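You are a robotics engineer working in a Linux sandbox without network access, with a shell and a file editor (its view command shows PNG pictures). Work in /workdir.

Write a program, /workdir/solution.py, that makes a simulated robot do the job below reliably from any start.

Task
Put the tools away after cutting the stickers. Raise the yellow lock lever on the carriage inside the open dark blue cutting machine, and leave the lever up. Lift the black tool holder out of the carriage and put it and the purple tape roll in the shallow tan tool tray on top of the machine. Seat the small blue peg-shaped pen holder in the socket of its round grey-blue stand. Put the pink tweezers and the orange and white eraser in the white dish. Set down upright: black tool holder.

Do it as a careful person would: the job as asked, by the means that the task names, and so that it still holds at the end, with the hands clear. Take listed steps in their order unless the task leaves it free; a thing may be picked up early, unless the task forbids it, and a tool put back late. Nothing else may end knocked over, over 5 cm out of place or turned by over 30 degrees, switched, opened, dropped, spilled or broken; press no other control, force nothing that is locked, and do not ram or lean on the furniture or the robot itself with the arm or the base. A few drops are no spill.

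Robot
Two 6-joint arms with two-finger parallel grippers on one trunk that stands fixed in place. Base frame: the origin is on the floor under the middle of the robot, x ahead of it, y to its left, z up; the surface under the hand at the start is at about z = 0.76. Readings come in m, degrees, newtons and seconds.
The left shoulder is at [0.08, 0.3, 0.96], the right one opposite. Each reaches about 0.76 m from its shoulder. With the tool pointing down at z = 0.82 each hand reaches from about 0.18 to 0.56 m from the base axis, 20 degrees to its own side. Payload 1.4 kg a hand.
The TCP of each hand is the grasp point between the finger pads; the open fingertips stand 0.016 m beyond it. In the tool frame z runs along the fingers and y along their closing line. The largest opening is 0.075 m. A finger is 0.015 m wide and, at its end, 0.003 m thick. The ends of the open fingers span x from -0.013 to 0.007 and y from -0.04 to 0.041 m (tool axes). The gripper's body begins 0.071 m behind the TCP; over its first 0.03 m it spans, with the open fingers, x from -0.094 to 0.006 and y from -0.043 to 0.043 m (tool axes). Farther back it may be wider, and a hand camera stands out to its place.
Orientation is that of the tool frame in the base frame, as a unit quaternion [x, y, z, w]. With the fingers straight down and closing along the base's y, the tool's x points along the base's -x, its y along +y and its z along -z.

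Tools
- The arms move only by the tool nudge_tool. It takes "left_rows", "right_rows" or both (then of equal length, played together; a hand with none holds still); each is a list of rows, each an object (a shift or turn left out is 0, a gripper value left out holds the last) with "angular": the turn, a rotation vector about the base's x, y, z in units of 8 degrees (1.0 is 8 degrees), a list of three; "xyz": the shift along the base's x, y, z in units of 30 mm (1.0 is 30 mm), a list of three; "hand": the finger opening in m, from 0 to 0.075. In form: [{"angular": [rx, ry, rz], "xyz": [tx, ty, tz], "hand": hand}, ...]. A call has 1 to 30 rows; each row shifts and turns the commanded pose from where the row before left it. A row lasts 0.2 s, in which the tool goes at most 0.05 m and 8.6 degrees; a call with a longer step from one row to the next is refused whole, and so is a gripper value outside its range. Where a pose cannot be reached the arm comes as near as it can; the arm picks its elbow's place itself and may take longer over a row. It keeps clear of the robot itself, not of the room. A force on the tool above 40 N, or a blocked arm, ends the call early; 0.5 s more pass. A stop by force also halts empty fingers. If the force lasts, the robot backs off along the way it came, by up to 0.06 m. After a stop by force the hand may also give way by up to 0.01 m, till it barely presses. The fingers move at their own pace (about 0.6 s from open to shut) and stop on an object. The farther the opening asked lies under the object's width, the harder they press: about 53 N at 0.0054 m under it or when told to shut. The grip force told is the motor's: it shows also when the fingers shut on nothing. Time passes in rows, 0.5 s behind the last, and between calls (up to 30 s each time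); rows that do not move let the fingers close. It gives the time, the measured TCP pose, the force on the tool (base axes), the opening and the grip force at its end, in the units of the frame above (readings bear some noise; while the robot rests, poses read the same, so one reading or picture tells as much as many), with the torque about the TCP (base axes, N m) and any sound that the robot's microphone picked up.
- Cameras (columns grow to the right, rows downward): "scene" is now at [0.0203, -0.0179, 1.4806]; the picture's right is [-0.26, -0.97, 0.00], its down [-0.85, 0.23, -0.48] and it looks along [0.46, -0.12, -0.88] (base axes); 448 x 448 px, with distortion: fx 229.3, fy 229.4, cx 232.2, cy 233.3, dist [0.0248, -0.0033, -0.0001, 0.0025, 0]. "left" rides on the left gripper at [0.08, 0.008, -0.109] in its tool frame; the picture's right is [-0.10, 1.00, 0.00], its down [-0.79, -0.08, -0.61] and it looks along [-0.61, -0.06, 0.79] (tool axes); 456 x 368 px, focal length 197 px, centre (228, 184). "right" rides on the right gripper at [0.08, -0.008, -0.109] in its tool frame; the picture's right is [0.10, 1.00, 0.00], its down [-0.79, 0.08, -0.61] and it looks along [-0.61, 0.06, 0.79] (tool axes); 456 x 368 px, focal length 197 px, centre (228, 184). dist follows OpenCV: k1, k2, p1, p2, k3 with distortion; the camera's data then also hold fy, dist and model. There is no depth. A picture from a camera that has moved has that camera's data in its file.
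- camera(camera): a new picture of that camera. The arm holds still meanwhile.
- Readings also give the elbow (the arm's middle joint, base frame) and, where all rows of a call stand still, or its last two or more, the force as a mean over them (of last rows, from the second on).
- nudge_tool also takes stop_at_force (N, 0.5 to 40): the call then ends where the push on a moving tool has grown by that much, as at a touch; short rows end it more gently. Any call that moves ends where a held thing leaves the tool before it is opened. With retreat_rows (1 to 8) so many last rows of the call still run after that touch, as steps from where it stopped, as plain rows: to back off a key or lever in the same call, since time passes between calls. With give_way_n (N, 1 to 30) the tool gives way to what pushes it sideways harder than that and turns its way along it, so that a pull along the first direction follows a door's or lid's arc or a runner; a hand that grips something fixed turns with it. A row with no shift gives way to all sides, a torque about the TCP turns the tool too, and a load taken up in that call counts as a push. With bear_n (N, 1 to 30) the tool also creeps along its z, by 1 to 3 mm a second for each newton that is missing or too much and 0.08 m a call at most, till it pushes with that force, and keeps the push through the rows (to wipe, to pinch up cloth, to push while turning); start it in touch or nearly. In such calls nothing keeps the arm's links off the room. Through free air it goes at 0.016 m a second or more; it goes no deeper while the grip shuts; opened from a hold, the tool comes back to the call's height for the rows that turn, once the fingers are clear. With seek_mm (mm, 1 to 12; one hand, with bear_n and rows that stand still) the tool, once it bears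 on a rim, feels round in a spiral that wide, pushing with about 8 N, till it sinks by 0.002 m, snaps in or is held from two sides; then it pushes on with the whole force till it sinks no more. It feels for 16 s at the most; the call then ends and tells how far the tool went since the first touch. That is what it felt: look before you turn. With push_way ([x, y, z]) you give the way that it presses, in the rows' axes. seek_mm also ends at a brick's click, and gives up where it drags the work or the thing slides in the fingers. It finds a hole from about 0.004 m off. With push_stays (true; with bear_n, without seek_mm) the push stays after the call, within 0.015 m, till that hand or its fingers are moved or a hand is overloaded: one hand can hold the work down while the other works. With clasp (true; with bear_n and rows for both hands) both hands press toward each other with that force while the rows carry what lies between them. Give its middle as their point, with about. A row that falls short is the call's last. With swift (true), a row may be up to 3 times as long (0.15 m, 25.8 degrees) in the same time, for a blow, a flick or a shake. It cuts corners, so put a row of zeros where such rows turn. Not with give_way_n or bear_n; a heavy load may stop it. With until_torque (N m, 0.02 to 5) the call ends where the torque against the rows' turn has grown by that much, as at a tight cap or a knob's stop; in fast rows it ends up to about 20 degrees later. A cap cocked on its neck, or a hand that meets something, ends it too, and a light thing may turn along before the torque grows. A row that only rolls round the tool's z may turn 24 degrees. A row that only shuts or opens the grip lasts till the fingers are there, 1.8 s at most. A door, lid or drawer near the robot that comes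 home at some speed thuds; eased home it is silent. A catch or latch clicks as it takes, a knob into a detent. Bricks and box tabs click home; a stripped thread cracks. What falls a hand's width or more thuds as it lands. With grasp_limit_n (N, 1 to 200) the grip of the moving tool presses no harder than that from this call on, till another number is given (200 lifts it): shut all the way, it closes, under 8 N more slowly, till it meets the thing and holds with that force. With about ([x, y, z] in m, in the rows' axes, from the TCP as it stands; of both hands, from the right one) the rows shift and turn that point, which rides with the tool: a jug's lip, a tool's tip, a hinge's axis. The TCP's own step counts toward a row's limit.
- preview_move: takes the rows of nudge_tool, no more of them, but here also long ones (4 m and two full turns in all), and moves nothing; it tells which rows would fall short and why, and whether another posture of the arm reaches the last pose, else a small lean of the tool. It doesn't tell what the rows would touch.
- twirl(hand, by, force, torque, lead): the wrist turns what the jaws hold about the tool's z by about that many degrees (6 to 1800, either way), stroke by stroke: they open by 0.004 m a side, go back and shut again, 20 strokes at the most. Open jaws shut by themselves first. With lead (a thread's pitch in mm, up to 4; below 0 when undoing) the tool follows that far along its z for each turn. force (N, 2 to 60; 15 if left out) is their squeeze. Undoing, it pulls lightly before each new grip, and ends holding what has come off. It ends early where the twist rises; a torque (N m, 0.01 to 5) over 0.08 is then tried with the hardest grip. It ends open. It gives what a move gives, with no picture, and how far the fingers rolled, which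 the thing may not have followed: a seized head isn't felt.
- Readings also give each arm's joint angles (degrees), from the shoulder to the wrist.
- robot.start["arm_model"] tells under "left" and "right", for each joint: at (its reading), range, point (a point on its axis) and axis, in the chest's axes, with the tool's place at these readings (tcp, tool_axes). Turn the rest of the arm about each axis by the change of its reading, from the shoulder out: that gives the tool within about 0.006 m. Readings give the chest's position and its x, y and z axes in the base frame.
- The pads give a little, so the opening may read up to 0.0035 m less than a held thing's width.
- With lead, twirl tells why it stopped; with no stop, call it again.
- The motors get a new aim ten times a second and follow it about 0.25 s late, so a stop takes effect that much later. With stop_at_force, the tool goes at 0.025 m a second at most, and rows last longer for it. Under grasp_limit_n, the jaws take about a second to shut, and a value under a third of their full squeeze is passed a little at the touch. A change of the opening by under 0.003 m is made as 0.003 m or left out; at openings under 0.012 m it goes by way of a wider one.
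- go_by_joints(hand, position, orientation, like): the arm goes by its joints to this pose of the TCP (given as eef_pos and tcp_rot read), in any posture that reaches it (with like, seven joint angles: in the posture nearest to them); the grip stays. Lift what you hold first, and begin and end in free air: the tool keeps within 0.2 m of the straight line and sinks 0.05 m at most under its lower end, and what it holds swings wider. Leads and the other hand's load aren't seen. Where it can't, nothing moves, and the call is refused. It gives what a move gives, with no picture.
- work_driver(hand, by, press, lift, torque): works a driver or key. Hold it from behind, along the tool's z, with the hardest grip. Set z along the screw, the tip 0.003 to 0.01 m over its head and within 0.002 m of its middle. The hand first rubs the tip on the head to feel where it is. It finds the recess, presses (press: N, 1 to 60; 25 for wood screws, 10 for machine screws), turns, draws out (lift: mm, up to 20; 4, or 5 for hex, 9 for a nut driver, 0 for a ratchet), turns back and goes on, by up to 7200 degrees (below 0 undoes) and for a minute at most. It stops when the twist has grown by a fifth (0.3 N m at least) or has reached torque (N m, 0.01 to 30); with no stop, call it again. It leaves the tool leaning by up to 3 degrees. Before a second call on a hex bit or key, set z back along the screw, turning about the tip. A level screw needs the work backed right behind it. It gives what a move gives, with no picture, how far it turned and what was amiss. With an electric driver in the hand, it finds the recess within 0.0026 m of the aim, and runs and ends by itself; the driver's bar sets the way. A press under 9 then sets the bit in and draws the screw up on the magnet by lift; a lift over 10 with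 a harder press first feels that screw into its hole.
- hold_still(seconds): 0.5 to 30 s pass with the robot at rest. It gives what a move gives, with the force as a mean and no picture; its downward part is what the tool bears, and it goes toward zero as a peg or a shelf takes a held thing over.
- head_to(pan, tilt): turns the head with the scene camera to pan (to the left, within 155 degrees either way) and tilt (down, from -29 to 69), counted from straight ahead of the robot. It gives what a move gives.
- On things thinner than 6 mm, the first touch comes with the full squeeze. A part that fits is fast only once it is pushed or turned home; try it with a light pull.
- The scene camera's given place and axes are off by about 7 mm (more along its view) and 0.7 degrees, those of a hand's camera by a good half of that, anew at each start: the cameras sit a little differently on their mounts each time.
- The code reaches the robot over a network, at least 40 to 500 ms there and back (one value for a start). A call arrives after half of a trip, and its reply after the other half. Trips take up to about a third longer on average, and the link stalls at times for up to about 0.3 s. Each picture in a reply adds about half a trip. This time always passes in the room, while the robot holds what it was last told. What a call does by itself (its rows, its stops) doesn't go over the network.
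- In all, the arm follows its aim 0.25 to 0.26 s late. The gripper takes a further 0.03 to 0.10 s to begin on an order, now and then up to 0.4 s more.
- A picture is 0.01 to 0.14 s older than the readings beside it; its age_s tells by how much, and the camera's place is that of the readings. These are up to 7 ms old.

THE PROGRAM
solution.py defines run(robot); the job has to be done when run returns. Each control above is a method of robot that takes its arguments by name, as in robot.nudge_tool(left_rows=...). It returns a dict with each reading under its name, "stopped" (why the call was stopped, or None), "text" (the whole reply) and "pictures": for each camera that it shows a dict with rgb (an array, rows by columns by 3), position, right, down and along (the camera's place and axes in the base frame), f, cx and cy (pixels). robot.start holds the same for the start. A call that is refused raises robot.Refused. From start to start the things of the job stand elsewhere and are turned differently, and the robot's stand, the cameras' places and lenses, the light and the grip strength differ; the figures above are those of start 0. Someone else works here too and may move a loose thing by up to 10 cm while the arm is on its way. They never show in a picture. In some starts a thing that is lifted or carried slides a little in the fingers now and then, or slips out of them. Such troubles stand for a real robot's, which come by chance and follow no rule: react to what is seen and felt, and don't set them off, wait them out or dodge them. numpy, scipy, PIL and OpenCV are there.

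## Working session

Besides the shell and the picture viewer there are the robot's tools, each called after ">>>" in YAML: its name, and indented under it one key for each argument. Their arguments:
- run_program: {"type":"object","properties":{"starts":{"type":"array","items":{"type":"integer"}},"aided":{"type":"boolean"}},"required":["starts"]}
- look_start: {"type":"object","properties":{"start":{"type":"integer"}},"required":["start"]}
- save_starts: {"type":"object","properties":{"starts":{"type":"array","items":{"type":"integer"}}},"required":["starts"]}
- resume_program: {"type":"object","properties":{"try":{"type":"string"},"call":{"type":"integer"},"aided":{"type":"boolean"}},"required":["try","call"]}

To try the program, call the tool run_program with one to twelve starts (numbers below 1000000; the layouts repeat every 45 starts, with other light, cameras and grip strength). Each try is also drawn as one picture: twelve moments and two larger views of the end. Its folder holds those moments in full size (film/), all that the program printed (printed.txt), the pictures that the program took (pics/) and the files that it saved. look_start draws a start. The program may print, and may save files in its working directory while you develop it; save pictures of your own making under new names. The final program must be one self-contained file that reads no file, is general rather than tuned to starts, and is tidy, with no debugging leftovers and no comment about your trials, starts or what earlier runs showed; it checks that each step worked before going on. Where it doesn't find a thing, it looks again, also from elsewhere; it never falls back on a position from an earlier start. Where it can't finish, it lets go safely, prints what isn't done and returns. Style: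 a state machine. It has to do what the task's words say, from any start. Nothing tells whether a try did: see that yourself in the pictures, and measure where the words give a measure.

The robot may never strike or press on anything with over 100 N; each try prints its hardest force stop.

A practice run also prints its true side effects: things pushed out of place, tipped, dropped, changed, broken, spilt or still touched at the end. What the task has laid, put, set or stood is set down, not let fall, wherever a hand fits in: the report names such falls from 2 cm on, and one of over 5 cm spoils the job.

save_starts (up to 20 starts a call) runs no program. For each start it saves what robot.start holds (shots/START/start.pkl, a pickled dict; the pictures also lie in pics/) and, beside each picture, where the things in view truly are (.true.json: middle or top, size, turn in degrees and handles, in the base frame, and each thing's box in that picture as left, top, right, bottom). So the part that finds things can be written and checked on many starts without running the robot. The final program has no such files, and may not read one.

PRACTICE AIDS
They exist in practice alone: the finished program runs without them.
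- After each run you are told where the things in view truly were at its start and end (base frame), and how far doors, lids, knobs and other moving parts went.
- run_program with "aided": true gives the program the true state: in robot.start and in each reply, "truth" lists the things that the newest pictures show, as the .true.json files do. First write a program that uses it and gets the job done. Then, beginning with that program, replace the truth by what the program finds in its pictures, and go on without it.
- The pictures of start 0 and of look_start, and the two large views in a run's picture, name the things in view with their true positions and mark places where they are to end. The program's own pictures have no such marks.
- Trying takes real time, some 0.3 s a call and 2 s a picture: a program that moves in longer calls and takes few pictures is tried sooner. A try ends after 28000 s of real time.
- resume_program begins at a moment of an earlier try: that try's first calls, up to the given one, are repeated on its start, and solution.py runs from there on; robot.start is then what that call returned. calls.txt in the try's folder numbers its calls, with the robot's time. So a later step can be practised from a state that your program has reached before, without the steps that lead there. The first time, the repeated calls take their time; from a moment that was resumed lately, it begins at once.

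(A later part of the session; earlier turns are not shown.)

>>> run_program:
  starts: [135,137,138,139,142,160,161,167,168,170]

```text
start 135: the program ran to its end; ended at 656 s after 271 calls; force stops 0; side effects: none; picture: runs/030_start135/film.png
truly, at the start (base frame, m): washi tape middle [0.39, 0.284, 0.767], turned 60.0 degrees; plotter tool tray top [0.653, 0.0, 0.886], turned -90.0 degrees; holder lock lever middle [0.578, -0.104, 0.84], turned to 0.0 degrees (shut 0.0, open 75.0); contour holder middle [0.579, -0.09, 0.829], turned -90.0 degrees; pen holder middle [0.341, 0.179, 0.785], turned 179.0 degrees; holder stand top [0.34, 0.0, 0.764], turned -90.0 degrees; craft tweezers middle [0.389, -0.368, 0.761], turned 179.0 degrees; sorting dish middle [0.422, -0.491, 0.781], turned 41.0 degrees; eraser middle [0.253, -0.424, 0.766], turned -42.0 degrees; tweezer leg middle [0.397, -0.368, 0.765], turned to -0.0 degrees (shut 0.0, open 3.0); plotter front cover middle [0.446, -0.1, 0.783], turned to 119.6 degrees (shut 0.0, open 120.0); data lead connector middle [0.557, 0.464, 0.764], turned 117.0 degrees; plotter control panel middle [0.653, -0.226, 0.911], turned to 12.0 degrees (shut 12.0, open 62.0); data lead middle [0.635, 0.369, 0.763]; paper offcut middle [0.654, 0.35, 0.761], its own corners [[0.658, 0.379, 0.76], [0.627, 0.341, 0.76], [0.65, 0.322, 0.76], [0.682, 0.36, 0.76]], 100% lying open; plotter carriage middle [0.601, -0.091, 0.837], slid to 0.09 (shut -0.052, open 0.252)
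truly, at the end (base frame, m): washi tape middle [0.652, 0.054, 0.893], turned 81.0 degrees; plotter tool tray top [0.653, 0.0, 0.886], turned -90.0 degrees; holder lock lever middle [0.588, -0.118, 0.84], turned to 75.0 degrees (shut 0.0, open 75.0); contour holder middle [0.651, -0.071, 0.911], turned -60.0 degrees; pen holder middle [0.337, -0.003, 0.789], turned -170.0 degrees; holder stand top [0.337, -0.003, 0.764], turned -89.0 degrees; craft tweezers middle [0.396, -0.497, 0.793], turned -141.0 degrees; sorting dish middle [0.422, -0.491, 0.781], turned 41.0 degrees; eraser middle [0.427, -0.498, 0.776], turned 35.0 degrees; tweezer leg middle [0.403, -0.492, 0.795], turned to -0.0 degrees (shut 0.0, open 3.0)
truly, parts that move: holder lock lever turns from 0 (shut) to 75 (open) degrees: 0 at the start, 0 to 75 on the way, 75 at the end; tweezer leg turns from 0 (shut) to 3 (open) degrees: -0 at the start, -0 to -0 on the way, -0 at the end; plotter front cover turns from 0 (shut) to 120 (open) degrees: 119.6 at the start, 119.6 to 119.6 on the way, 119.6 at the end; plotter control panel turns from 12 (shut) to 62 (open) degrees: 12 at the start, 12 to 12 on the way, 12 at the end; plotter carriage slides from -52 (shut) to 252 (open) mm: 90 at the start, 90 to 90.3 on the way, 90.3 at the end; power key slides from 0 (shut) to 2 (open) mm: -0 at the start, -0 to -0 on the way, -0 at the end; notebook cover turns from 0 (shut) to 180 (open) degrees: -0 at the start, -0 to -0 on the way, -0 at the end; home key slides from 0 (shut) to 2 (open) mm: -0 at the start, -0 to -0 on the way, -0 at the end
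Setback: the fingers did not get the pen holder

start 137: the program ran to its end; ended at 575 s after 247 calls; force stops 0; side effects: craft tweezers was let fall 2 cm into its place; picture: runs/030_start137/film.png
truly, at the start (base frame, m): washi tape middle [0.334, 0.262, 0.767], turned -43.0 degrees; plotter tool tray top [0.674, 0.179, 0.886], turned -45.0 degrees; holder lock lever middle [0.695, 0.052, 0.84], turned to 0.0 degrees (shut 0.0, open 75.0); contour holder middle [0.685, 0.063, 0.829], turned -45.0 degrees; pen holder middle [0.382, 0.112, 0.772], turned 51.0 degrees; holder stand top [0.453, -0.042, 0.764], turned -45.0 degrees; craft tweezers middle [0.605, -0.303, 0.761], turned -30.0 degrees; sorting dish middle [0.82, -0.322, 0.781], turned -129.0 degrees; eraser middle [0.72, -0.436, 0.766], turned 61.0 degrees; data lead middle [0.401, 0.427, 0.763]; paper offcut middle [0.427, 0.428, 0.761], its own corners [[0.41, 0.451, 0.76], [0.414, 0.401, 0.76], [0.444, 0.404, 0.76], [0.439, 0.454, 0.76]], 100% lying open; data lead connector middle [0.278, 0.439, 0.764], turned 162.0 degrees; steel ruler middle [0.468, 0.472, 0.766], turned -129.0 degrees; gift tag middle [0.464, 0.476, 0.761], its own corners [[0.431, 0.492, 0.76], [0.461, 0.44, 0.76], [0.496, 0.46, 0.76], [0.466, 0.512, 0.76]], 100% lying open; data lead connector middle [0.337, 0.491, 0.764], turned 179.0 degrees; tweezer leg middle [0.598, -0.299, 0.765], turned to -0.0 degrees (shut 0.0, open 3.0)
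truly, at the end (base frame, m): washi tape middle [0.696, 0.156, 0.893], turned 17.0 degrees; plotter tool tray top [0.674, 0.179, 0.886], turned -45.0 degrees; holder lock lever middle [0.705, 0.056, 0.84], turned to 74.9 degrees (shut 0.0, open 75.0); contour holder middle [0.626, 0.226, 0.911], turned -91.0 degrees; pen holder middle [0.452, -0.04, 0.789], turned -42.0 degrees; holder stand top [0.453, -0.041, 0.764], turned -43.0 degrees; sorting dish middle [0.821, -0.322, 0.781], turned -129.0 degrees; eraser middle [0.843, -0.331, 0.786], turned 63.0 degrees; blank card middle [0.141, 0.587, 0.761], its own corners [[0.034, 0.565, 0.76], [0.127, 0.479, 0.76], [0.249, 0.609, 0.76], [0.156, 0.695, 0.76]], 100% lying open; data lead connector middle [0.278, 0.439, 0.764], turned 162.0 degrees; chipboard plaque middle [0.279, 0.711, 0.761], turned -42.0 degrees; data lead connector middle [0.337, 0.491, 0.764], turned 179.0 degrees; data lead middle [0.401, 0.427, 0.763]; paper offcut middle [0.427, 0.428, 0.761], its own corners [[0.41, 0.451, 0.76], [0.414, 0.401, 0.76], [0.444, 0.404, 0.76], [0.439, 0.454, 0.76]], 100% lying open; gift tag middle [0.464, 0.476, 0.761], its own corners [[0.431, 0.492, 0.76], [0.461, 0.44, 0.76], [0.496, 0.46, 0.76], [0.466, 0.512, 0.76]], 100% lying open; steel ruler middle [0.468, 0.472, 0.766], turned -129.0 degrees
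truly, parts that move: holder lock lever turns from 0 (shut) to 75 (open) degrees: 0 at the start, 0 to 74.9 on the way, 74.9 at the end; tweezer leg turns from 0 (shut) to 3 (open) degrees: -0 at the start, -0 to 1.2 on the way, 0 at the end; plotter front cover turns from 0 (shut) to 120 (open) degrees: 119.6 at the start, 119.6 to 119.6 on the way, 119.6 at the end; plotter carriage slides from -52 (shut) to 252 (open) mm: 90 at the start, 81.8 to 91.6 on the way, 81.8 at the end; plotter control panel turns from 12 (shut) to 62 (open) degrees: 12 at the start, 12 to 12 on the way, 12 at the end; power key slides from 0 (shut) to 2 (open) mm: -0 at the start, -0 to -0 on the way, -0 at the end; feed key slides from 0 (shut) to 2 (open) mm: -0 at the start, -0 to -0 on the way, -0 at the end; notebook cover turns from 0 (shut) to 180 (open) degrees: -0 at the start, -0 to -0 on the way, -0 at the end
Setback: the lock lever is not yet at its stop
Setback: the left arm can't reach there

start 138: the program ran to its end; ended at 408 s after 226 calls; force stops 0; side effects: none; picture: runs/030_start138/film.png
truly, at the start (base frame, m): washi tape middle [0.427, 0.295, 0.767], turned 25.0 degrees; plotter tool tray top [0.753, 0.1, 0.886], turned -90.0 degrees; holder lock lever middle [0.678, -0.004, 0.84], turned to 0.0 degrees (shut 0.0, open 75.0); contour holder middle [0.679, 0.01, 0.829], turned -90.0 degrees; pen holder middle [0.349, 0.241, 0.785], turned 82.0 degrees; holder stand top [0.44, 0.1, 0.764], turned -90.0 degrees; craft tweezers middle [0.383, -0.23, 0.761], turned 97.0 degrees; sorting dish middle [0.504, -0.373, 0.781], turned -180.0 degrees; eraser middle [0.356, -0.423, 0.766], turned -34.0 degrees; tweezer leg middle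 [0.384, -0.238, 0.765], turned to -0.0 degrees (shut 0.0, open 3.0); holder stand middle [0.44, 0.1, 0.775], turned -90.0 degrees; plotter front cover middle [0.546, 0.0, 0.783], turned to 119.6 degrees (shut 0.0, open 120.0); notebook cover middle [0.712, -0.458, 0.772], turned to -0.0 degrees (shut 0.0, open 180.0); feed key middle [0.721, -0.098, 0.91], slid to -0.0 (shut 0.0, open 0.002); data lead connector middle [0.657, 0.564, 0.764], turned 117.0 degrees; plotter control panel middle [0.753, -0.126, 0.911], turned to 12.0 degrees (shut 12.0, open 62.0)
truly, at the end (base frame, m): washi tape middle [0.749, 0.073, 0.893], turned 46.0 degrees; plotter tool tray top [0.753, 0.1, 0.886], turned -90.0 degrees; holder lock lever middle [0.688, -0.018, 0.84], turned to 75.0 degrees (shut 0.0, open 75.0); contour holder middle [0.749, 0.17, 0.911], turned -98.0 degrees; pen holder middle [0.442, 0.1, 0.789], turned 83.0 degrees; holder stand top [0.441, 0.1, 0.764], turned -90.0 degrees; craft tweezers middle [0.496, -0.401, 0.795], turned 34.0 degrees; sorting dish middle [0.504, -0.373, 0.781], turned -180.0 degrees; eraser middle [0.498, -0.362, 0.777], turned 28.0 degrees; tweezer leg middle [0.488, -0.402, 0.797], turned to -0.0 degrees (shut 0.0, open 3.0)
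truly, parts that move: holder lock lever turns from 0 (shut) to 75 (open) degrees: 0 at the start, 0 to 75 on the way, 75 at the end; tweezer leg turns from 0 (shut) to 3 (open) degrees: -0 at the start, -0 to 0.1 on the way, -0 at the end; plotter front cover turns from 0 (shut) to 120 (open) degrees: 119.6 at the start, 119.6 to 119.6 on the way, 119.6 at the end; notebook cover turns from 0 (shut) to 180 (open) degrees: -0 at the start, -0 to -0 on the way, -0 at the end; feed key slides from 0 (shut) to 2 (open) mm: -0 at the start, -0 to -0 on the way, -0 at the end; plotter control panel turns from 12 (shut) to 62 (open) degrees: 12 at the start, 12 to 12 on the way, 12 at the end; plotter carriage slides from -52 (shut) to 252 (open) mm: 90 at the start, 90 to 90.7 on the way, 90.7 at the end; start key slides from 0 (shut) to 2 (open) mm: -0 at the start, -0 to -0 on the way, -0 at the end
Setback: someone has moved the tweezers

start 139: the program ran to its end; ended at 402 s after 214 calls; force stops 0; side effects: none; picture: runs/030_start139/film.png
truly, at the start (base frame, m): washi tape middle [0.422, 0.251, 0.767], turned -163.0 degrees; plotter tool tray top [0.703, 0.05, 0.886], turned -90.0 degrees; holder lock lever middle [0.628, -0.054, 0.84], turned to 0.0 degrees (shut 0.0, open 75.0); contour holder middle [0.629, -0.04, 0.829], turned -90.0 degrees; pen holder middle [0.292, 0.211, 0.785], turned -35.0 degrees; holder stand top [0.39, 0.05, 0.764], turned -90.0 degrees; craft tweezers middle [0.417, -0.292, 0.761], turned -9.0 degrees; sorting dish middle [0.455, -0.408, 0.781], turned 176.0 degrees; eraser middle [0.269, -0.457, 0.766], turned 80.0 degrees; tweezer leg middle [0.409, -0.291, 0.765], turned to -0.0 degrees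 (shut 0.0, open 3.0); holder stand middle [0.39, 0.05, 0.775], turned -90.0 degrees; plotter front cover middle [0.496, -0.05, 0.783], turned to 119.6 degrees (shut 0.0, open 120.0); data lead connector middle [0.607, 0.514, 0.764], turned 117.0 degrees; plotter control panel middle [0.703, -0.176, 0.911], turned to 12.0 degrees (shut 12.0, open 62.0); data lead middle [0.685, 0.419, 0.763]; notebook cover middle [0.662, -0.508, 0.772], turned to -0.0 degrees (shut 0.0, open 180.0)
truly, at the end (base frame, m): washi tape middle [0.698, 0.016, 0.893], turned -145.0 degrees; plotter tool tray top [0.703, 0.05, 0.886], turned -90.0 degrees; holder lock lever middle [0.638, -0.067, 0.84], turned to 75.0 degrees (shut 0.0, open 75.0); contour holder middle [0.704, 0.118, 0.911], turned -89.0 degrees; pen holder middle [0.392, 0.048, 0.789], turned 5.0 degrees; holder stand top [0.392, 0.048, 0.764], turned -88.0 degrees; craft tweezers middle [0.445, -0.43, 0.795], turned 28.0 degrees; sorting dish middle [0.456, -0.408, 0.781], turned 176.0 degrees; eraser middle [0.448, -0.394, 0.778], turned -150.0 degrees; tweezer leg middle [0.436, -0.43, 0.796], turned to -0.0 degrees (shut 0.0, open 3.0)
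truly, parts that move: holder lock lever turns from 0 (shut) to 75 (open) degrees: 0 at the start, 0 to 75 on the way, 75 at the end; tweezer leg turns from 0 (shut) to 3 (open) degrees: -0 at the start, -0 to 0.3 on the way, -0 at the end; plotter front cover turns from 0 (shut) to 120 (open) degrees: 119.6 at the start, 119.6 to 119.6 on the way, 119.6 at the end; plotter control panel turns from 12 (shut) to 62 (open) degrees: 12 at the start, 12 to 12 on the way, 12 at the end; notebook cover turns from 0 (shut) to 180 (open) degrees: -0 at the start, -0 to -0 on the way, -0 at the end; plotter carriage slides from -52 (shut) to 252 (open) mm: 90 at the start, 88.8 to 91.2 on the way, 88.8 at the end; home key slides from 0 (shut) to 2 (open) mm: -0 at the start, -0 to -0 on the way, -0 at the end; start key slides from 0 (shut) to 2 (open) mm: -0 at the start, -0 to -0 on the way, -0 at the end

start 142: the program ran to its end; ended at 435 s after 210 calls; force stops 0; side effects: none; picture: runs/030_start142/film.png
truly, at the start (base frame, m): washi tape middle [0.464, 0.474, 0.767], turned 81.0 degrees; plotter tool tray top [0.753, 0.15, 0.886], turned -90.0 degrees; holder lock lever middle [0.678, 0.046, 0.84], turned to 0.0 degrees (shut 0.0, open 75.0); contour holder middle [0.679, 0.06, 0.829], turned -90.0 degrees; pen holder middle [0.438, 0.232, 0.785], turned 30.0 degrees; holder stand top [0.44, 0.15, 0.764], turned -90.0 degrees; craft tweezers middle [0.441, -0.046, 0.761], turned -93.0 degrees; sorting dish middle [0.495, -0.294, 0.781], turned 115.0 degrees; eraser middle [0.359, -0.19, 0.766], turned -161.0 degrees; holder stand middle [0.44, 0.15, 0.775], turned -90.0 degrees; tweezer leg middle [0.441, -0.039, 0.765],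 turned to -0.0 degrees (shut 0.0, open 3.0); plotter front cover middle [0.546, 0.05, 0.783], turned to 119.6 degrees (shut 0.0, open 120.0); notebook cover middle [0.712, -0.408, 0.772], turned to -0.0 degrees (shut 0.0, open 180.0); flowered notebook middle [0.712, -0.408, 0.765], turned -104.0 degrees; home key middle [0.721, -0.132, 0.91], slid to -0.0 (shut 0.0, open 0.002); plotter carriage middle [0.701, 0.059, 0.837], slid to 0.09 (shut -0.052, open 0.252)
truly, at the end (base frame, m): washi tape middle [0.751, 0.121, 0.893], turned 83.0 degrees; plotter tool tray top [0.753, 0.15, 0.886], turned -90.0 degrees; holder lock lever middle [0.688, 0.032, 0.84], turned to 74.9 degrees (shut 0.0, open 75.0); contour holder middle [0.753, 0.219, 0.911], turned -88.0 degrees; pen holder middle [0.444, 0.147, 0.789], turned 39.0 degrees; holder stand top [0.444, 0.148, 0.764], turned -88.0 degrees; craft tweezers middle [0.465, -0.292, 0.794], turned -148.0 degrees; sorting dish middle [0.495, -0.294, 0.781], turned 115.0 degrees; eraser middle [0.504, -0.302, 0.777], turned -134.0 degrees
truly, parts that move: holder lock lever turns from 0 (shut) to 75 (open) degrees: 0 at the start, 0 to 74.9 on the way, 74.9 at the end; tweezer leg turns from 0 (shut) to 3 (open) degrees: -0 at the start, -0 to 0.9 on the way, -0 at the end; plotter front cover turns from 0 (shut) to 120 (open) degrees: 119.6 at the start, 119.6 to 119.6 on the way, 119.6 at the end; notebook cover turns from 0 (shut) to 180 (open) degrees: -0 at the start, -0 to -0 on the way, -0 at the end; home key slides from 0 (shut) to 2 (open) mm: -0 at the start, -0 to -0 on the way, -0 at the end; plotter carriage slides from -52 (shut) to 252 (open) mm: 90 at the start, 90 to 90.3 on the way, 90.3 at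 the end; start key slides from 0 (shut) to 2 (open) mm: -0 at the start, -0 to -0 on the way, -0 at the end; feed key slides from 0 (shut) to 2 (open) mm: -0 at the start, -0 to -0 on the way, -0 at the end
Setback: someone has moved the tweezers

start 160: the program ran to its end; ended at 522 s after 237 calls; force stops 0; side effects: none; picture: runs/030_start160/film.png
truly, at the start (base frame, m): washi tape middle [0.117, 0.67, 0.767], turned -44.0 degrees; holder lock lever middle [0.553, 0.547, 0.84], turned to 0.0 degrees (shut 0.0, open 75.0); contour holder middle [0.544, 0.558, 0.829], turned -45.0 degrees; pen holder middle [0.193, 0.596, 0.785], turned 50.0 degrees; holder stand top [0.311, 0.453, 0.764], turned -45.0 degrees; craft tweezers middle [0.485, 0.152, 0.761], turned 89.0 degrees; sorting dish middle [0.69, 0.156, 0.781], turned -42.0 degrees; eraser middle [0.656, 0.008, 0.766], turned -102.0 degrees; plotter front cover middle [0.457, 0.457, 0.783], turned to 119.6 degrees (shut 0.0, open 120.0); holder stand middle [0.311, 0.453, 0.775], turned -45.0 degrees; tweezer leg middle [0.485, 0.145, 0.765], turned to -0.0 degrees (shut 0.0, open 3.0); plotter carriage middle [0.56, 0.573, 0.837], slid to 0.09 (shut -0.052, open 0.252); feed key middle [0.65, 0.511, 0.91], slid to -0.0 (shut 0.0, open 0.002); start key middle [0.68, 0.481, 0.91], slid to -0.0 (shut 0.0, open 0.002); home key middle [0.71, 0.452, 0.91], slid to -0.0 (shut 0.0, open 0.002); craft plotter middle [0.574, 0.574, 0.829], turned -45.0 degrees
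truly, at the end (base frame, m): washi tape middle [0.511, 0.693, 0.893], turned -25.0 degrees; plotter tool tray top [0.532, 0.674, 0.886], turned -45.0 degrees; contour holder middle [0.582, 0.624, 0.911], turned -84.0 degrees; pen holder middle [0.235, 0.651, 0.774], turned -114.0 degrees; holder stand top [0.311, 0.453, 0.764], turned -45.0 degrees; craft tweezers middle [0.71, 0.17, 0.792], turned -155.0 degrees; sorting dish middle [0.691, 0.154, 0.781], turned -43.0 degrees; eraser middle [0.699, 0.146, 0.777], turned -133.0 degrees; holder stand middle [0.311, 0.453, 0.775], turned -45.0 degrees
truly, parts that move: holder lock lever turns from 0 (shut) to 75 (open) degrees: 0 at the start, 0 to 75 on the way, 75 at the end; plotter front cover turns from 0 (shut) to 120 (open) degrees: 119.6 at the start, 119.6 to 119.6 on the way, 119.6 at the end; tweezer leg turns from 0 (shut) to 3 (open) degrees: -0 at the start, -0 to 0.1 on the way, -0 at the end; plotter carriage slides from -52 (shut) to 252 (open) mm: 90 at the start, 90 to 91.4 on the way, 91.4 at the end; feed key slides from 0 (shut) to 2 (open) mm: -0 at the start, -0 to -0 on the way, -0 at the end; start key slides from 0 (shut) to 2 (open) mm: -0 at the start, -0 to -0 on the way, -0 at the end; home key slides from 0 (shut) to 2 (open) mm: -0 at the start, -0 to -0 on the way, -0 at the end; plotter control panel turns from 12 (shut) to 62 (open) degrees: 12 at the start, 12 to 12 on the way, 12 at the end
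Setback: there is no way to take the pen holder
Setback: there is no way to take the pen holder
Setback: there is no way to take the pen holder
Setback: there is no way to take the pen holder
Setback: there is no way to take the pen holder
Setback: there is no way to take the pen holder
Setback: there is no way to take the pen holder
Setback: there is no way to take the pen holder
Not done: putting the pen holder in its stand.

start 161: the program ran to its end; ended at 490 s after 220 calls; force stops 0; side effects: eraser was let fall 3 cm into its place; picture: runs/030_start161/film.png
truly, at the start (base frame, m): washi tape middle [0.267, 0.241, 0.767], turned 14.0 degrees; plotter tool tray top [0.603, 0.32, 0.886], turned -45.0 degrees; contour holder middle [0.615, 0.204, 0.829], turned -45.0 degrees; pen holder middle [0.247, 0.067, 0.785], turned 177.0 degrees; holder stand top [0.382, 0.099, 0.764], turned -45.0 degrees; sorting dish middle [0.798, -0.185, 0.781], turned 54.0 degrees; eraser middle [0.709, -0.351, 0.766], turned 17.0 degrees; holder stand middle [0.382, 0.099, 0.775], turned -45.0 degrees; tweezer leg middle [0.537, -0.147, 0.765], turned to -0.0 degrees (shut 0.0, open 3.0); plotter carriage middle [0.631, 0.219, 0.837], slid to 0.09 (shut -0.052, open 0.252); plotter front cover middle [0.528, 0.103, 0.783], turned to 119.6 degrees (shut 0.0, open 120.0); craft plotter middle [0.644, 0.22, 0.829], turned -45.0 degrees; data lead middle [0.33, 0.569, 0.763]; steel ruler middle [0.397, 0.613, 0.766], turned -129.0 degrees; plotter control panel middle [0.763, 0.16, 0.911], turned to 12.0 degrees (shut 12.0, open 62.0); start key middle [0.751, 0.128, 0.91], slid to -0.0 (shut 0.0, open 0.002)
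truly, at the end (base frame, m): washi tape middle [0.623, 0.298, 0.893], turned 74.0 degrees; plotter tool tray top [0.603, 0.32, 0.886], turned -45.0 degrees; holder lock lever middle [0.642, 0.19, 0.84], turned to 75.0 degrees (shut 0.0, open 75.0); contour holder middle [0.553, 0.368, 0.911], turned -114.0 degrees; pen holder middle [0.383, 0.097, 0.789], turned 127.0 degrees; holder stand top [0.383, 0.097, 0.764], turned -44.0 degrees; sorting dish middle [0.798, -0.185, 0.781], turned 54.0 degrees; eraser middle [0.803, -0.195, 0.777], turned 14.0 degrees; data lead connector middle [0.208, 0.581, 0.764], turned 162.0 degrees; data lead connector middle [0.266, 0.632, 0.764], turned 179.0 degrees; blank card middle [0.071, 0.728, 0.761], its own corners [[-0.036, 0.707, 0.76], [0.056, 0.62, 0.76], [0.178, 0.75, 0.76], [0.085, 0.837, 0.76]], 100% lying open; data lead middle [0.33, 0.569, 0.763]; steel ruler middle [0.397, 0.613, 0.766], turned -129.0 degrees; gift tag middle [0.393, 0.617, 0.761], its own corners [[0.361, 0.634, 0.76], [0.39, 0.581, 0.76], [0.425, 0.601, 0.76], [0.395, 0.653, 0.76]], 100% lying open; chipboard plaque middle [0.209, 0.852, 0.761], turned -42.0 degrees; leaf pattern card middle [0.479, 0.737, 0.761], its own corners [[0.427, 0.785, 0.76], [0.43, 0.685, 0.76], [0.53, 0.688, 0.76], [0.527, 0.788, 0.76]], 100% lying open
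truly, parts that move: tweezer leg turns from 0 (shut) to 3 (open) degrees: -0 at the start, -0 to -0 on the way, -0 at the end; plotter carriage slides from -52 (shut) to 252 (open) mm: 90 at the start, 90 to 91.7 on the way, 91.6 at the end; plotter front cover turns from 0 (shut) to 120 (open) degrees: 119.6 at the start, 119.6 to 119.6 on the way, 119.6 at the end; plotter control panel turns from 12 (shut) to 62 (open) degrees: 12 at the start, 12 to 12 on the way, 12 at the end; start key slides from 0 (shut) to 2 (open) mm: -0 at the start, -0 to -0 on the way, -0 at the end; holder lock lever turns from 0 (shut) to 75 (open) degrees: 0 at the start, 0 to 75 on the way, 75 at the end; notebook cover turns from 0 (shut) to 180 (open) degrees: -0 at the start, -0 to -0 on the way, -0 at the end; feed key slides from 0 (shut) to 2 (open) mm: -0 at the start, -0 to -0 on the way, -0 at the end
Setback: someone has moved the eraser

start 167: the program ran to its end; ended at 419 s after 221 calls; force stops 0; side effects: none; picture: runs/030_start167/film.png
truly, at the start (base frame, m): washi tape middle [0.449, 0.39, 0.767], turned 134.0 degrees; plotter tool tray top [0.753, 0.1, 0.886], turned -90.0 degrees; holder lock lever middle [0.678, -0.004, 0.84], turned to 0.0 degrees (shut 0.0, open 75.0); contour holder middle [0.679, 0.01, 0.829], turned -90.0 degrees; pen holder middle [0.388, 0.203, 0.785], turned -61.0 degrees; holder stand top [0.44, 0.1, 0.764], turned -90.0 degrees; craft tweezers middle [0.366, -0.147, 0.761], turned 37.0 degrees; sorting dish middle [0.51, -0.367, 0.781], turned 86.0 degrees; eraser middle [0.341, -0.433, 0.766], turned 147.0 degrees; tweezer leg middle [0.36, -0.152, 0.765], turned to -0.0 degrees (shut 0.0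, open 3.0); holder stand middle [0.44, 0.1, 0.775], turned -90.0 degrees; plotter front cover middle [0.546, 0.0, 0.783], turned to 119.6 degrees (shut 0.0, open 120.0); notebook cover middle [0.712, -0.458, 0.772], turned to -0.0 degrees (shut 0.0, open 180.0); data lead connector middle [0.657, 0.564, 0.764], turned 117.0 degrees; plotter control panel middle [0.753, -0.126, 0.911], turned to 12.0 degrees (shut 12.0, open 62.0); plotter carriage middle [0.701, 0.009, 0.837], slid to 0.09 (shut -0.052, open 0.252)
truly, at the end (base frame, m): washi tape middle [0.753, 0.069, 0.893], turned 148.0 degrees; plotter tool tray top [0.753, 0.1, 0.886], turned -90.0 degrees; holder lock lever middle [0.688, -0.017, 0.84], turned to 75.0 degrees (shut 0.0, open 75.0); contour holder middle [0.751, 0.169, 0.911], turned -84.0 degrees; pen holder middle [0.441, 0.098, 0.789], turned -62.0 degrees; holder stand top [0.441, 0.098, 0.764], turned -88.0 degrees; craft tweezers middle [0.501, -0.389, 0.795], turned 26.0 degrees; sorting dish middle [0.51, -0.367, 0.781], turned 86.0 degrees; eraser middle [0.507, -0.354, 0.778], turned -154.0 degrees; tweezer leg middle [0.493, -0.388, 0.796], turned to -0.0 degrees (shut 0.0, open 3.0)
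truly, parts that move: holder lock lever turns from 0 (shut) to 75 (open) degrees: 0 at the start, 0 to 75 on the way, 75 at the end; tweezer leg turns from 0 (shut) to 3 (open) degrees: -0 at the start, -0 to 0.1 on the way, -0 at the end; plotter front cover turns from 0 (shut) to 120 (open) degrees: 119.6 at the start, 119.6 to 119.6 on the way, 119.6 at the end; notebook cover turns from 0 (shut) to 180 (open) degrees: -0 at the start, -0 to -0 on the way, -0 at the end; plotter control panel turns from 12 (shut) to 62 (open) degrees: 12 at the start, 12 to 12 on the way, 12 at the end; plotter carriage slides from -52 (shut) to 252 (open) mm: 90 at the start, 89.6 to 90.6 on the way, 89.6 at the end; start key slides from 0 (shut) to 2 (open) mm: -0 at the start, -0 to -0 on the way, -0 at the end; home key slides from 0 (shut) to 2 (open) mm: -0 at the start, -0 to -0 on the way, -0 at the end

start 168: the program ran to its end; ended at 405 s after 205 calls; force stops 0; side effects: none; picture: runs/030_start168/film.png
truly, at the start (base frame, m): washi tape middle [0.508, 0.326, 0.767], turned -124.0 degrees; plotter tool tray top [0.703, 0.15, 0.886], turned -90.0 degrees; holder lock lever middle [0.628, 0.046, 0.84], turned to 0.0 degrees (shut 0.0, open 75.0); contour holder middle [0.629, 0.06, 0.829], turned -90.0 degrees; pen holder middle [0.369, 0.386, 0.785], turned -124.0 degrees; holder stand top [0.39, 0.15, 0.764], turned -90.0 degrees; craft tweezers middle [0.309, -0.159, 0.761], turned -92.0 degrees; sorting dish middle [0.475, -0.31, 0.781], turned 77.0 degrees; eraser middle [0.376, -0.413, 0.766], turned -166.0 degrees; tweezer leg middle [0.309, -0.152, 0.765], turned to -0.0 degrees (shut 0.0, open 3.0); notebook cover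 middle [0.662, -0.408, 0.772], turned to -0.0 degrees (shut 0.0, open 180.0); flowered notebook middle [0.662, -0.408, 0.765], turned -104.0 degrees; home key middle [0.671, -0.132, 0.91], slid to -0.0 (shut 0.0, open 0.002); data lead connector middle [0.607, 0.614, 0.764], turned 117.0 degrees; start key middle [0.671, -0.09, 0.91], slid to -0.0 (shut 0.0, open 0.002); feed key middle [0.671, -0.048, 0.91], slid to -0.0 (shut 0.0, open 0.002)
truly, at the end (base frame, m): washi tape middle [0.702, 0.119, 0.893], turned -95.0 degrees; plotter tool tray top [0.703, 0.15, 0.886], turned -90.0 degrees; holder lock lever middle [0.638, 0.031, 0.84], turned to 74.9 degrees (shut 0.0, open 75.0); contour holder middle [0.701, 0.218, 0.911], turned -89.0 degrees; pen holder middle [0.39, 0.15, 0.789], turned -114.0 degrees; holder stand top [0.389, 0.15, 0.764], turned -89.0 degrees; craft tweezers middle [0.446, -0.308, 0.794], turned -145.0 degrees; sorting dish middle [0.475, -0.31, 0.781], turned 77.0 degrees; eraser middle [0.486, -0.318, 0.778], turned -140.0 degrees; tweezer leg middle [0.453, -0.304, 0.796], turned to -0.0 degrees (shut 0.0, open 3.0)
truly, parts that move: holder lock lever turns from 0 (shut) to 75 (open) degrees: 0 at the start, 0 to 75 on the way, 74.9 at the end; tweezer leg turns from 0 (shut) to 3 (open) degrees: -0 at the start, -0 to 1.2 on the way, -0 at the end; notebook cover turns from 0 (shut) to 180 (open) degrees: -0 at the start, -0 to -0 on the way, -0 at the end; home key slides from 0 (shut) to 2 (open) mm: -0 at the start, -0 to -0 on the way, -0 at the end; start key slides from 0 (shut) to 2 (open) mm: -0 at the start, -0 to -0 on the way, -0 at the end; feed key slides from 0 (shut) to 2 (open) mm: -0 at the start, -0 to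 -0 on the way, -0 at the end; plotter front cover turns from 0 (shut) to 120 (open) degrees: 119.6 at the start, 119.6 to 119.6 on the way, 119.6 at the end; plotter control panel turns from 12 (shut) to 62 (open) degrees: 12 at the start, 12 to 12 on the way, 12 at the end

start 170: the program ran to its end; ended at 422 s after 205 calls; force stops 0; side effects: none; picture: runs/030_start170/film.png
truly, at the start (base frame, m): washi tape middle [0.452, 0.349, 0.767], turned 98.0 degrees; plotter tool tray top [0.753, 0.1, 0.886], turned -90.0 degrees; holder lock lever middle [0.678, -0.004, 0.84], turned to 0.0 degrees (shut 0.0, open 75.0); contour holder middle [0.679, 0.01, 0.829], turned -90.0 degrees; pen holder middle [0.371, 0.313, 0.785], turned -31.0 degrees; holder stand top [0.44, 0.1, 0.764], turned -90.0 degrees; craft tweezers middle [0.411, -0.185, 0.761], turned -167.0 degrees; sorting dish middle [0.528, -0.418, 0.781], turned -8.0 degrees; eraser middle [0.415, -0.382, 0.766], turned -166.0 degrees; tweezer leg middle [0.418, -0.184, 0.765], turned to -0.0 degrees (shut 0.0, open 3.0); holder stand middle [0.44, 0.1, 0.775], turned -90.0 degrees; plotter front cover middle [0.546, 0.0, 0.783], turned to 119.6 degrees (shut 0.0, open 120.0); notebook cover middle [0.712, -0.458, 0.772], turned to -0.0 degrees (shut 0.0, open 180.0); feed key middle [0.721, -0.098, 0.91], slid to -0.0 (shut 0.0, open 0.002); data lead connector middle [0.657, 0.564, 0.764], turned 117.0 degrees; plotter control panel middle [0.753, -0.126, 0.911], turned to 12.0 degrees (shut 12.0, open 62.0)
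truly, at the end (base frame, m): washi tape middle [0.752, 0.073, 0.893], turned 128.0 degrees; plotter tool tray top [0.753, 0.1, 0.886], turned -90.0 degrees; holder lock lever middle [0.688, -0.019, 0.84], turned to 75.0 degrees (shut 0.0, open 75.0); contour holder middle [0.753, 0.168, 0.911], turned -89.0 degrees; pen holder middle [0.441, 0.101, 0.789], turned -22.0 degrees; holder stand top [0.44, 0.101, 0.764], turned -89.0 degrees; craft tweezers middle [0.496, -0.414, 0.792], turned -165.0 degrees; sorting dish middle [0.528, -0.418, 0.781], turned -8.0 degrees; eraser middle [0.537, -0.429, 0.778], turned -150.0 degrees; tweezer leg middle [0.505, -0.412, 0.793], turned to -0.0 degrees (shut 0.0, open 3.0)
truly, parts that move: holder lock lever turns from 0 (shut) to 75 (open) degrees: 0 at the start, 0 to 75 on the way, 75 at the end; tweezer leg turns from 0 (shut) to 3 (open) degrees: -0 at the start, -0 to 0.1 on the way, -0 at the end; plotter front cover turns from 0 (shut) to 120 (open) degrees: 119.6 at the start, 119.6 to 119.6 on the way, 119.6 at the end; notebook cover turns from 0 (shut) to 180 (open) degrees: -0 at the start, -0 to -0 on the way, -0 at the end; feed key slides from 0 (shut) to 2 (open) mm: -0 at the start, -0 to -0 on the way, -0 at the end; plotter control panel turns from 12 (shut) to 62 (open) degrees: 12 at the start, 12 to 12 on the way, 12 at the end; plotter carriage slides from -52 (shut) to 252 (open) mm: 90 at the start, 90 to 91.2 on the way, 90.8 at the end; home key slides from 0 (shut) to 2 (open) mm: -0 at the start, -0 to -0 on the way, -0 at the end
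```

View /workdir/runs/030_start160/film.png

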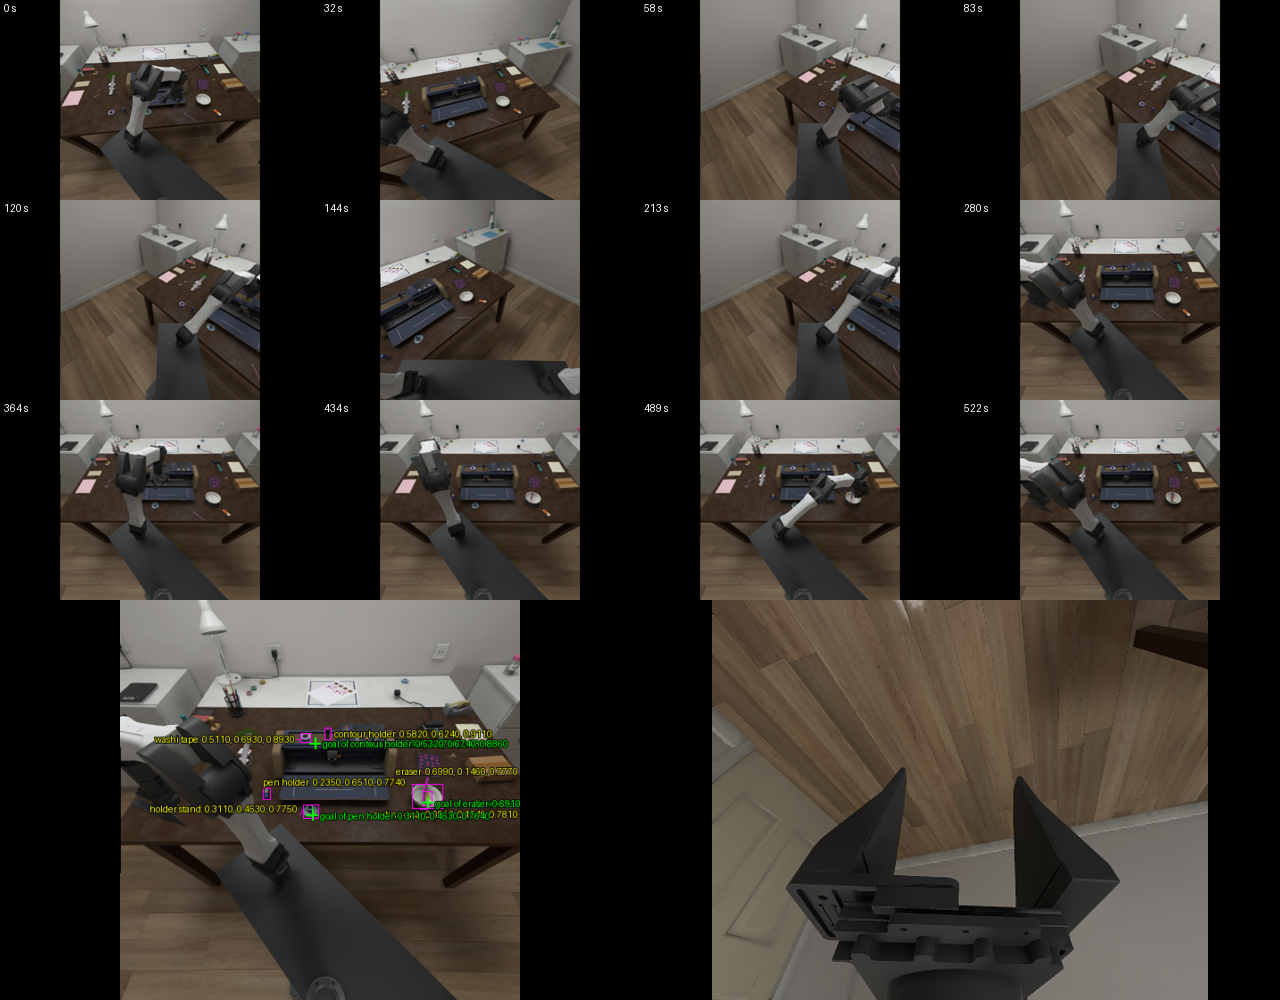

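```bash
cd /workdir && ls runs/030_start160/ runs/030_start160/pics | tr '\n' ' '; grep -n "camera" runs/030_start160/calls.txt | awk '{printf "%s@%s ", $1,$2}'; cat dev/t40.py; cat dev/sim.py
```

```text
runs/030_start160/: calls.txt film film.png pics printed.txt solution.py  runs/030_start160/pics: 000_left.json 000_left.png 000_right.json 000_right.png 000_scene.json 000_scene.png 004_left.json 004_left.png 011_right.json 011_right.png 015_scene.json 015_scene.png 017_scene.json 017_scene.png 019_scene.json 019_scene.png 021_scene.json 021_scene.png 023_scene.json 023_scene.png 027_left.json 027_left.png 030_left.json 030_left.png 034_left.json 034_left.png 036_left.json 036_left.png 040_left.json 040_left.png 050_left.json 050_left.png 054_left.json 054_left.png 056_left.json 056_left.png 062_left.json 062_left.png 072_left.json 072_left.png 074_left.json 074_left.png 089_left.json 089_left.png 093_scene.json 093_scene.png 095_scene.json 095_scene.png 097_scene.json 097_scene.png 099_scene.json 099_scene.png 101_scene.json 101_scene.png 105_left.json 105_left.png 107_left.json 107_left.png 110_left.json 110_left.png 114_left.json 114_left.png 116_left.json 116_left.png 119_left.json 119_left.png 129_left.json 129_left.png 139_left.json 139_left.png 142_scene.json 142_scene.png 144_left.json 144_left.png 146_left.json 146_left.png 149_left.json 149_left.png 152_scene.json 152_scene.png 154_left.json 154_left.png 157_scene.json 157_scene.png 159_left.json 159_left.png 162_scene.json 162_scene.png 164_left.json 164_left.png 167_scene.json 167_scene.png 169_left.json 169_left.png 172_scene.json 172_scene.png 174_left.json 174_left.png 177_scene.json 177_scene.png 179_left.json 179_left.png 182_scene.json 182_scene.png 184_left.json 184_left.png 187_scene.json 187_scene.png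 191_left.json 191_left.png 193_left.json 193_left.png 196_left.json 196_left.png 213_left.json 213_left.png 226_left.json 226_left.png 231_scene.json 231_scene.png 235_left.json 235_left.png 238_left.json 238_left.png 241_left.json 241_left.png 255_left.json 255_left.png 265_left.json 265_left.png 270_scene.json 270_scene.png 3:3@6.1 8:8@22.2 11:11@29.5 13:13@32.5 15:15@34.6 17:17@37.1 19:19@39.8 22:22@48.2 24:24@52.9 27:27@60.3 29:29@63.6 32:32@66.5 40:40@79.7 43:43@84.1 45:45@86.8 50:50@92.9 57:57@108.3 59:59@110.7 71:71@128.1 74:74@137.2 76:76@139.8 78:78@142.0 80:80@144.4 82:82@147.1 85:85@161.0 87:87@165.4 89:89@172.4 92:92@187.5 94:94@190.2 97:97@193.8 105:105@212.8 114:114@227.2 117:117@236.1 119:119@241.8 121:121@245.0 123:123@249.1 126:126@255.9 128:128@261.9 131:131@268.3 133:133@274.0 136:136@280.4 138:138@286.5 141:141@292.9 143:143@298.8 146:146@305.2 148:148@311.1 151:151@317.6 153:153@323.5 156:156@330.0 158:158@335.8 161:161@342.3 164:164@370.3 166:166@376.2 169:169@380.4 184:184@406.0 197:197@426.7 201:201@440.4 205:205@460.0 207:207@464.2 210:210@468.1 223:223@489.6 233:233@507.2 237:237@521.4 from t26 import *
# whole hand pictures: t40.py RUN:call ...
ims=[]
for a in sys.argv[1:]:
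    r,i=a.split(':'); p=shot(r,int(i))
    im=(255*(rgb_of(p)/255.)**.7).astype('uint8')[::-1,::-1].copy()
    cv2.putText(im,a[4:],(3,14),0,.45,(255,255,0)); ims.append(cv2.resize(im,(456,368)))
while len(ims)%3: ims.append(ims[0]*0)
cv2.imwrite('/workdir/view/a.png',np.vstack([np.hstack(ims[i:i+3]) for i in range(0,len(ims),3)])[...,::-1])
"""Kinematic dry run of the job with ideal sight. usage: sim.py mode starts...  (mode: 0 plain, 1 things moved, 2 dropped anywhere)"""
from t12 import *
import core,io,contextlib,copy as _c
G_=core.__dict__
def simulate(s,mode,verbose=False):
    rng=np.random.default_rng(s*7+mode); A,th=world(s%45); B=A[0].base; S=pickle.load(open(f'/workdir/shots/{s%45}/start.pkl','rb'))
    class R:
        class Refused(Exception): pass
        start=S
        def head_to(s,**k): pass
        def camera(s,**k): return dict(pictures=dict(scene=S['pictures']['scene']))
    if s%45==34: th[TWEEZERS]=Sighting(TWEEZERS,frame(yawed(84),[-.351,-.179,.76]),.76,1)
    for k,p in ((TAPE,(-.2,.35)),(PEN,(-.25,.25)),(TWEEZERS,(-.3,-.15)),(ERASER,(-.3,-.3)),(DISH,(-.18,-.38))): th.setdefault(k,Sighting(k,frame(origin=[*p,.76]),.76,1))
    def free(k,p,r): return -.36<p[0] and (p[0]<-.203-r or abs(p[1])>.267+r) and all(apart(p,o.middle)>r+(.065 if o.kind is DISH else .05) for o in th.values() if o.kind is not k)
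    def shove(k,lie):
        for _ in range(200):
            p=th[k].middle+yawed(rng.uniform(0,360))@[rng.uniform(.03,.1),0,0]
            if free(k,p,.065 if k in(DISH,TWEEZERS) else .035):
                P=frame(yawed(rng.uniform(0,360) if k in(TWEEZERS,ERASER) or lie else 0),[*p[:2],.76])
                th[k]=Sighting(k,P@frame(turn([0,73*DEG,0]),[-.024,0,.0043]) if lie else P,.76,1); return
    if mode==3:
        shove(PEN,True); th[PEN]=Sighting(PEN,frame(yawed(heading_of(th[PEN].pose)),[*th[PEN].middle[:2],.76])@frame(turn([0,105*DEG,0]),[-.024,0,.0215]),.76,1) if s%3 else th[PEN]
    elif mode:
        for k in (TAPE,PEN,TWEEZERS,ERASER,STAND,DISH): shove(k,k is PEN and (mode==2 or not th[k].upright))
    job=Job(R()); job.done|={LEVER,HOLDER,TAPE,TWEEZERS,ERASER} if mode==3 else set(); log=[]; worst={}
    G_['trace']=lambda *a: log.append(' '.join(map(str,a)))
    G_['lever_angle']=lambda p,c: 75*any('sweep' in l for l in log)
    def setup(arm):
        true=rng.normal(size=21)*np.sqrt(np.diag(arm.doubt))*np.r_[np.ones(12),.3,.3,.5,np.zeros(6)]
        def follow(path,learn=True):
            if job.chore is LEVER and not learn: log.append('sweep'); arm.clicks+=1
            if job.located:
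                keep=arm.errors; arm.errors=true; P=arm.as_true(np.array(path))[0]; arm.errors=keep
                obs=FURNITURE+[block(*b,B) for b in ROBOT_STAND]+[p for o in th.values() if o.kind is not job.chore and not(o.kind is TWEEZERS and job.chore is ERASER) for p in prisms(o)]
                g=gaps(P,hand_spheres(arm,arm.opening),obs); key=[l for l in log if l.startswith('==')][-1]
                worst[key]=min(worst.get(key,1),g[:,8:].min()+.009*('grasp' in key or 'down' in key or 'aside' in key))
            arm.angles=arm.command=np.array(path)[-1]
        def look():
            arm.errors=true+rng.normal(size=21)*np.r_[np.full(6,.1*DEG),np.zeros(15)]; arm.oriented=True; return types.SimpleNamespace(pose=arm.pose@arm.mount,hand=True)
        def fingers(o,f=0):
            arm.opening=job.plan.load.grip.width if o==0 and job.chore is not LEVER and job.plan else o
        arm.follow,arm.look,arm.fingers,arm.relax,arm.calibrate_camera=follow,look,fingers,lambda:0,lambda:True
    for a in job.arms: setup(a)
    if mode==3: job.things.update({k:th[k] for k in (PEN,STAND,DISH,TWEEZERS,ERASER)}); job.things.pop(HOLDER)
    def place(p):
        for a in job.arms: a.base=B
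        x,y,_=apply(inverse(B),[-.15,0,0]); job.direction,job.located=np.arctan2(y,x)/DEG,True; return True
    def notice(k,p): job.things[k]=th[k]; return True
    lay=job.lay_down; dropped=[]
    def lay_down(b):
        lay(b); th[job.chore]=job.things[job.chore]; log.append('laid %s %s z%.0f'%(job.chore.name[:4],desc(job.release),th[job.chore].middle[2]*1e3))
    hover=job.hover; drag=job.drag
    def drag2():
        n=drag(); th[job.chore]=job.things[job.chore]; log.append('laid '+log[[i for i,l in enumerate(log) if l.startswith('drag')][-1]]); return n
    job.drag=drag2
    def hover2(t):
        if mode==2 and job.chore is HOLDER and not dropped:
            dropped.append(1); job.arm.opening=0; p=[(-.04,rng.uniform(-.03,.05),.792),(rng.uniform(-.18,-.09),rng.uniform(-.1,.2),COVER_TOP),(.074,rng.uniform(.03,.17),TRAY_FLOOR),(-.26,rng.uniform(-.1,0),.76)][s%4]
            th[HOLDER]=Sighting(HOLDER,frame(yawed(rng.uniform(0,360)),p)@frame(turn([0,73*DEG,0]),[-.024,0,.0043]),p[2],1); log.append('laid DROP %s hd %.0f'%(np.round(np.array(p)*1e3),heading_of(th[HOLDER].pose)))
        return hover(t)
    job.place_head_camera,job.notice,job.lay_down,job.hover=place,notice,lay_down,hover2; job.find_carriage=lambda:job.arm.look()
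    job.is_placed=lambda k,p: [l for l in log if l.startswith('==')][-1].startswith('== check')
    t0=time.time()
    with contextlib.redirect_stdout(io.StringIO()): job.run()
    if verbose: print('\n'.join(log))
    bad=Counter(l[8:] for l in log if l.startswith('SETBACK') and 'no longer' not in l)
    out=[l[5:] if l.startswith('laid') else l[5]+l[l.rindex(' '):] for l in log if l.startswith(('laid','plan','poke'))]
    print(s,'OK' if len(job.done)==6 else 'FAIL','%.0fs'%(time.time()-t0),' '.join(out) if verbose or os.environ.get('V') else [o for o in out if 'DROP' in o] or '',dict(bad) or '',{k[3:]:round(v*1e3) for k,v in worst.items() if v<-.003} or '','aside %d'%sum('== put_aside' in l for l in log),'stretch %.0f'%max([0]+[max(map(float,l.split('[')[1].strip(']').split()[:3])) for l in log if 'stretch' in l]),flush=True)
import os
for s in sys.argv[2:]: simulate(int(s.rstrip('v')),int(sys.argv[1]),s.endswith('v'))
```

```bash
cd /workdir && cat > dev/pics.py <<'E'
import sys,cv2,numpy as np,glob
# pics.py RUN n n n ... : pictures by file number
ims=[]
for n in sys.argv[2:]:
    f=glob.glob(f'/workdir/runs/{sys.argv[1]}/pics/{int(n):03d}_*.png')[0]; im=cv2.imread(f); im=(255*(im/255.)**.7).astype('uint8')
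    if 'scene' not in f: im=im[::-1,::-1].copy()
    im=cv2.resize(im,(456,368)); cv2.putText(im,n,(3,14),0,.45,(0,255,255)); ims.append(im)
while len(ims)%3: ims.append(ims[0]*0)
cv2.imwrite('/workdir/view/a.png',np.vstack([np.hstack(ims[i:i+3]) for i in range(0,len(ims),3)]))
E
python dev/pics.py 030_start160 110 114 144 146 149 154
```

```text
(no output)
```

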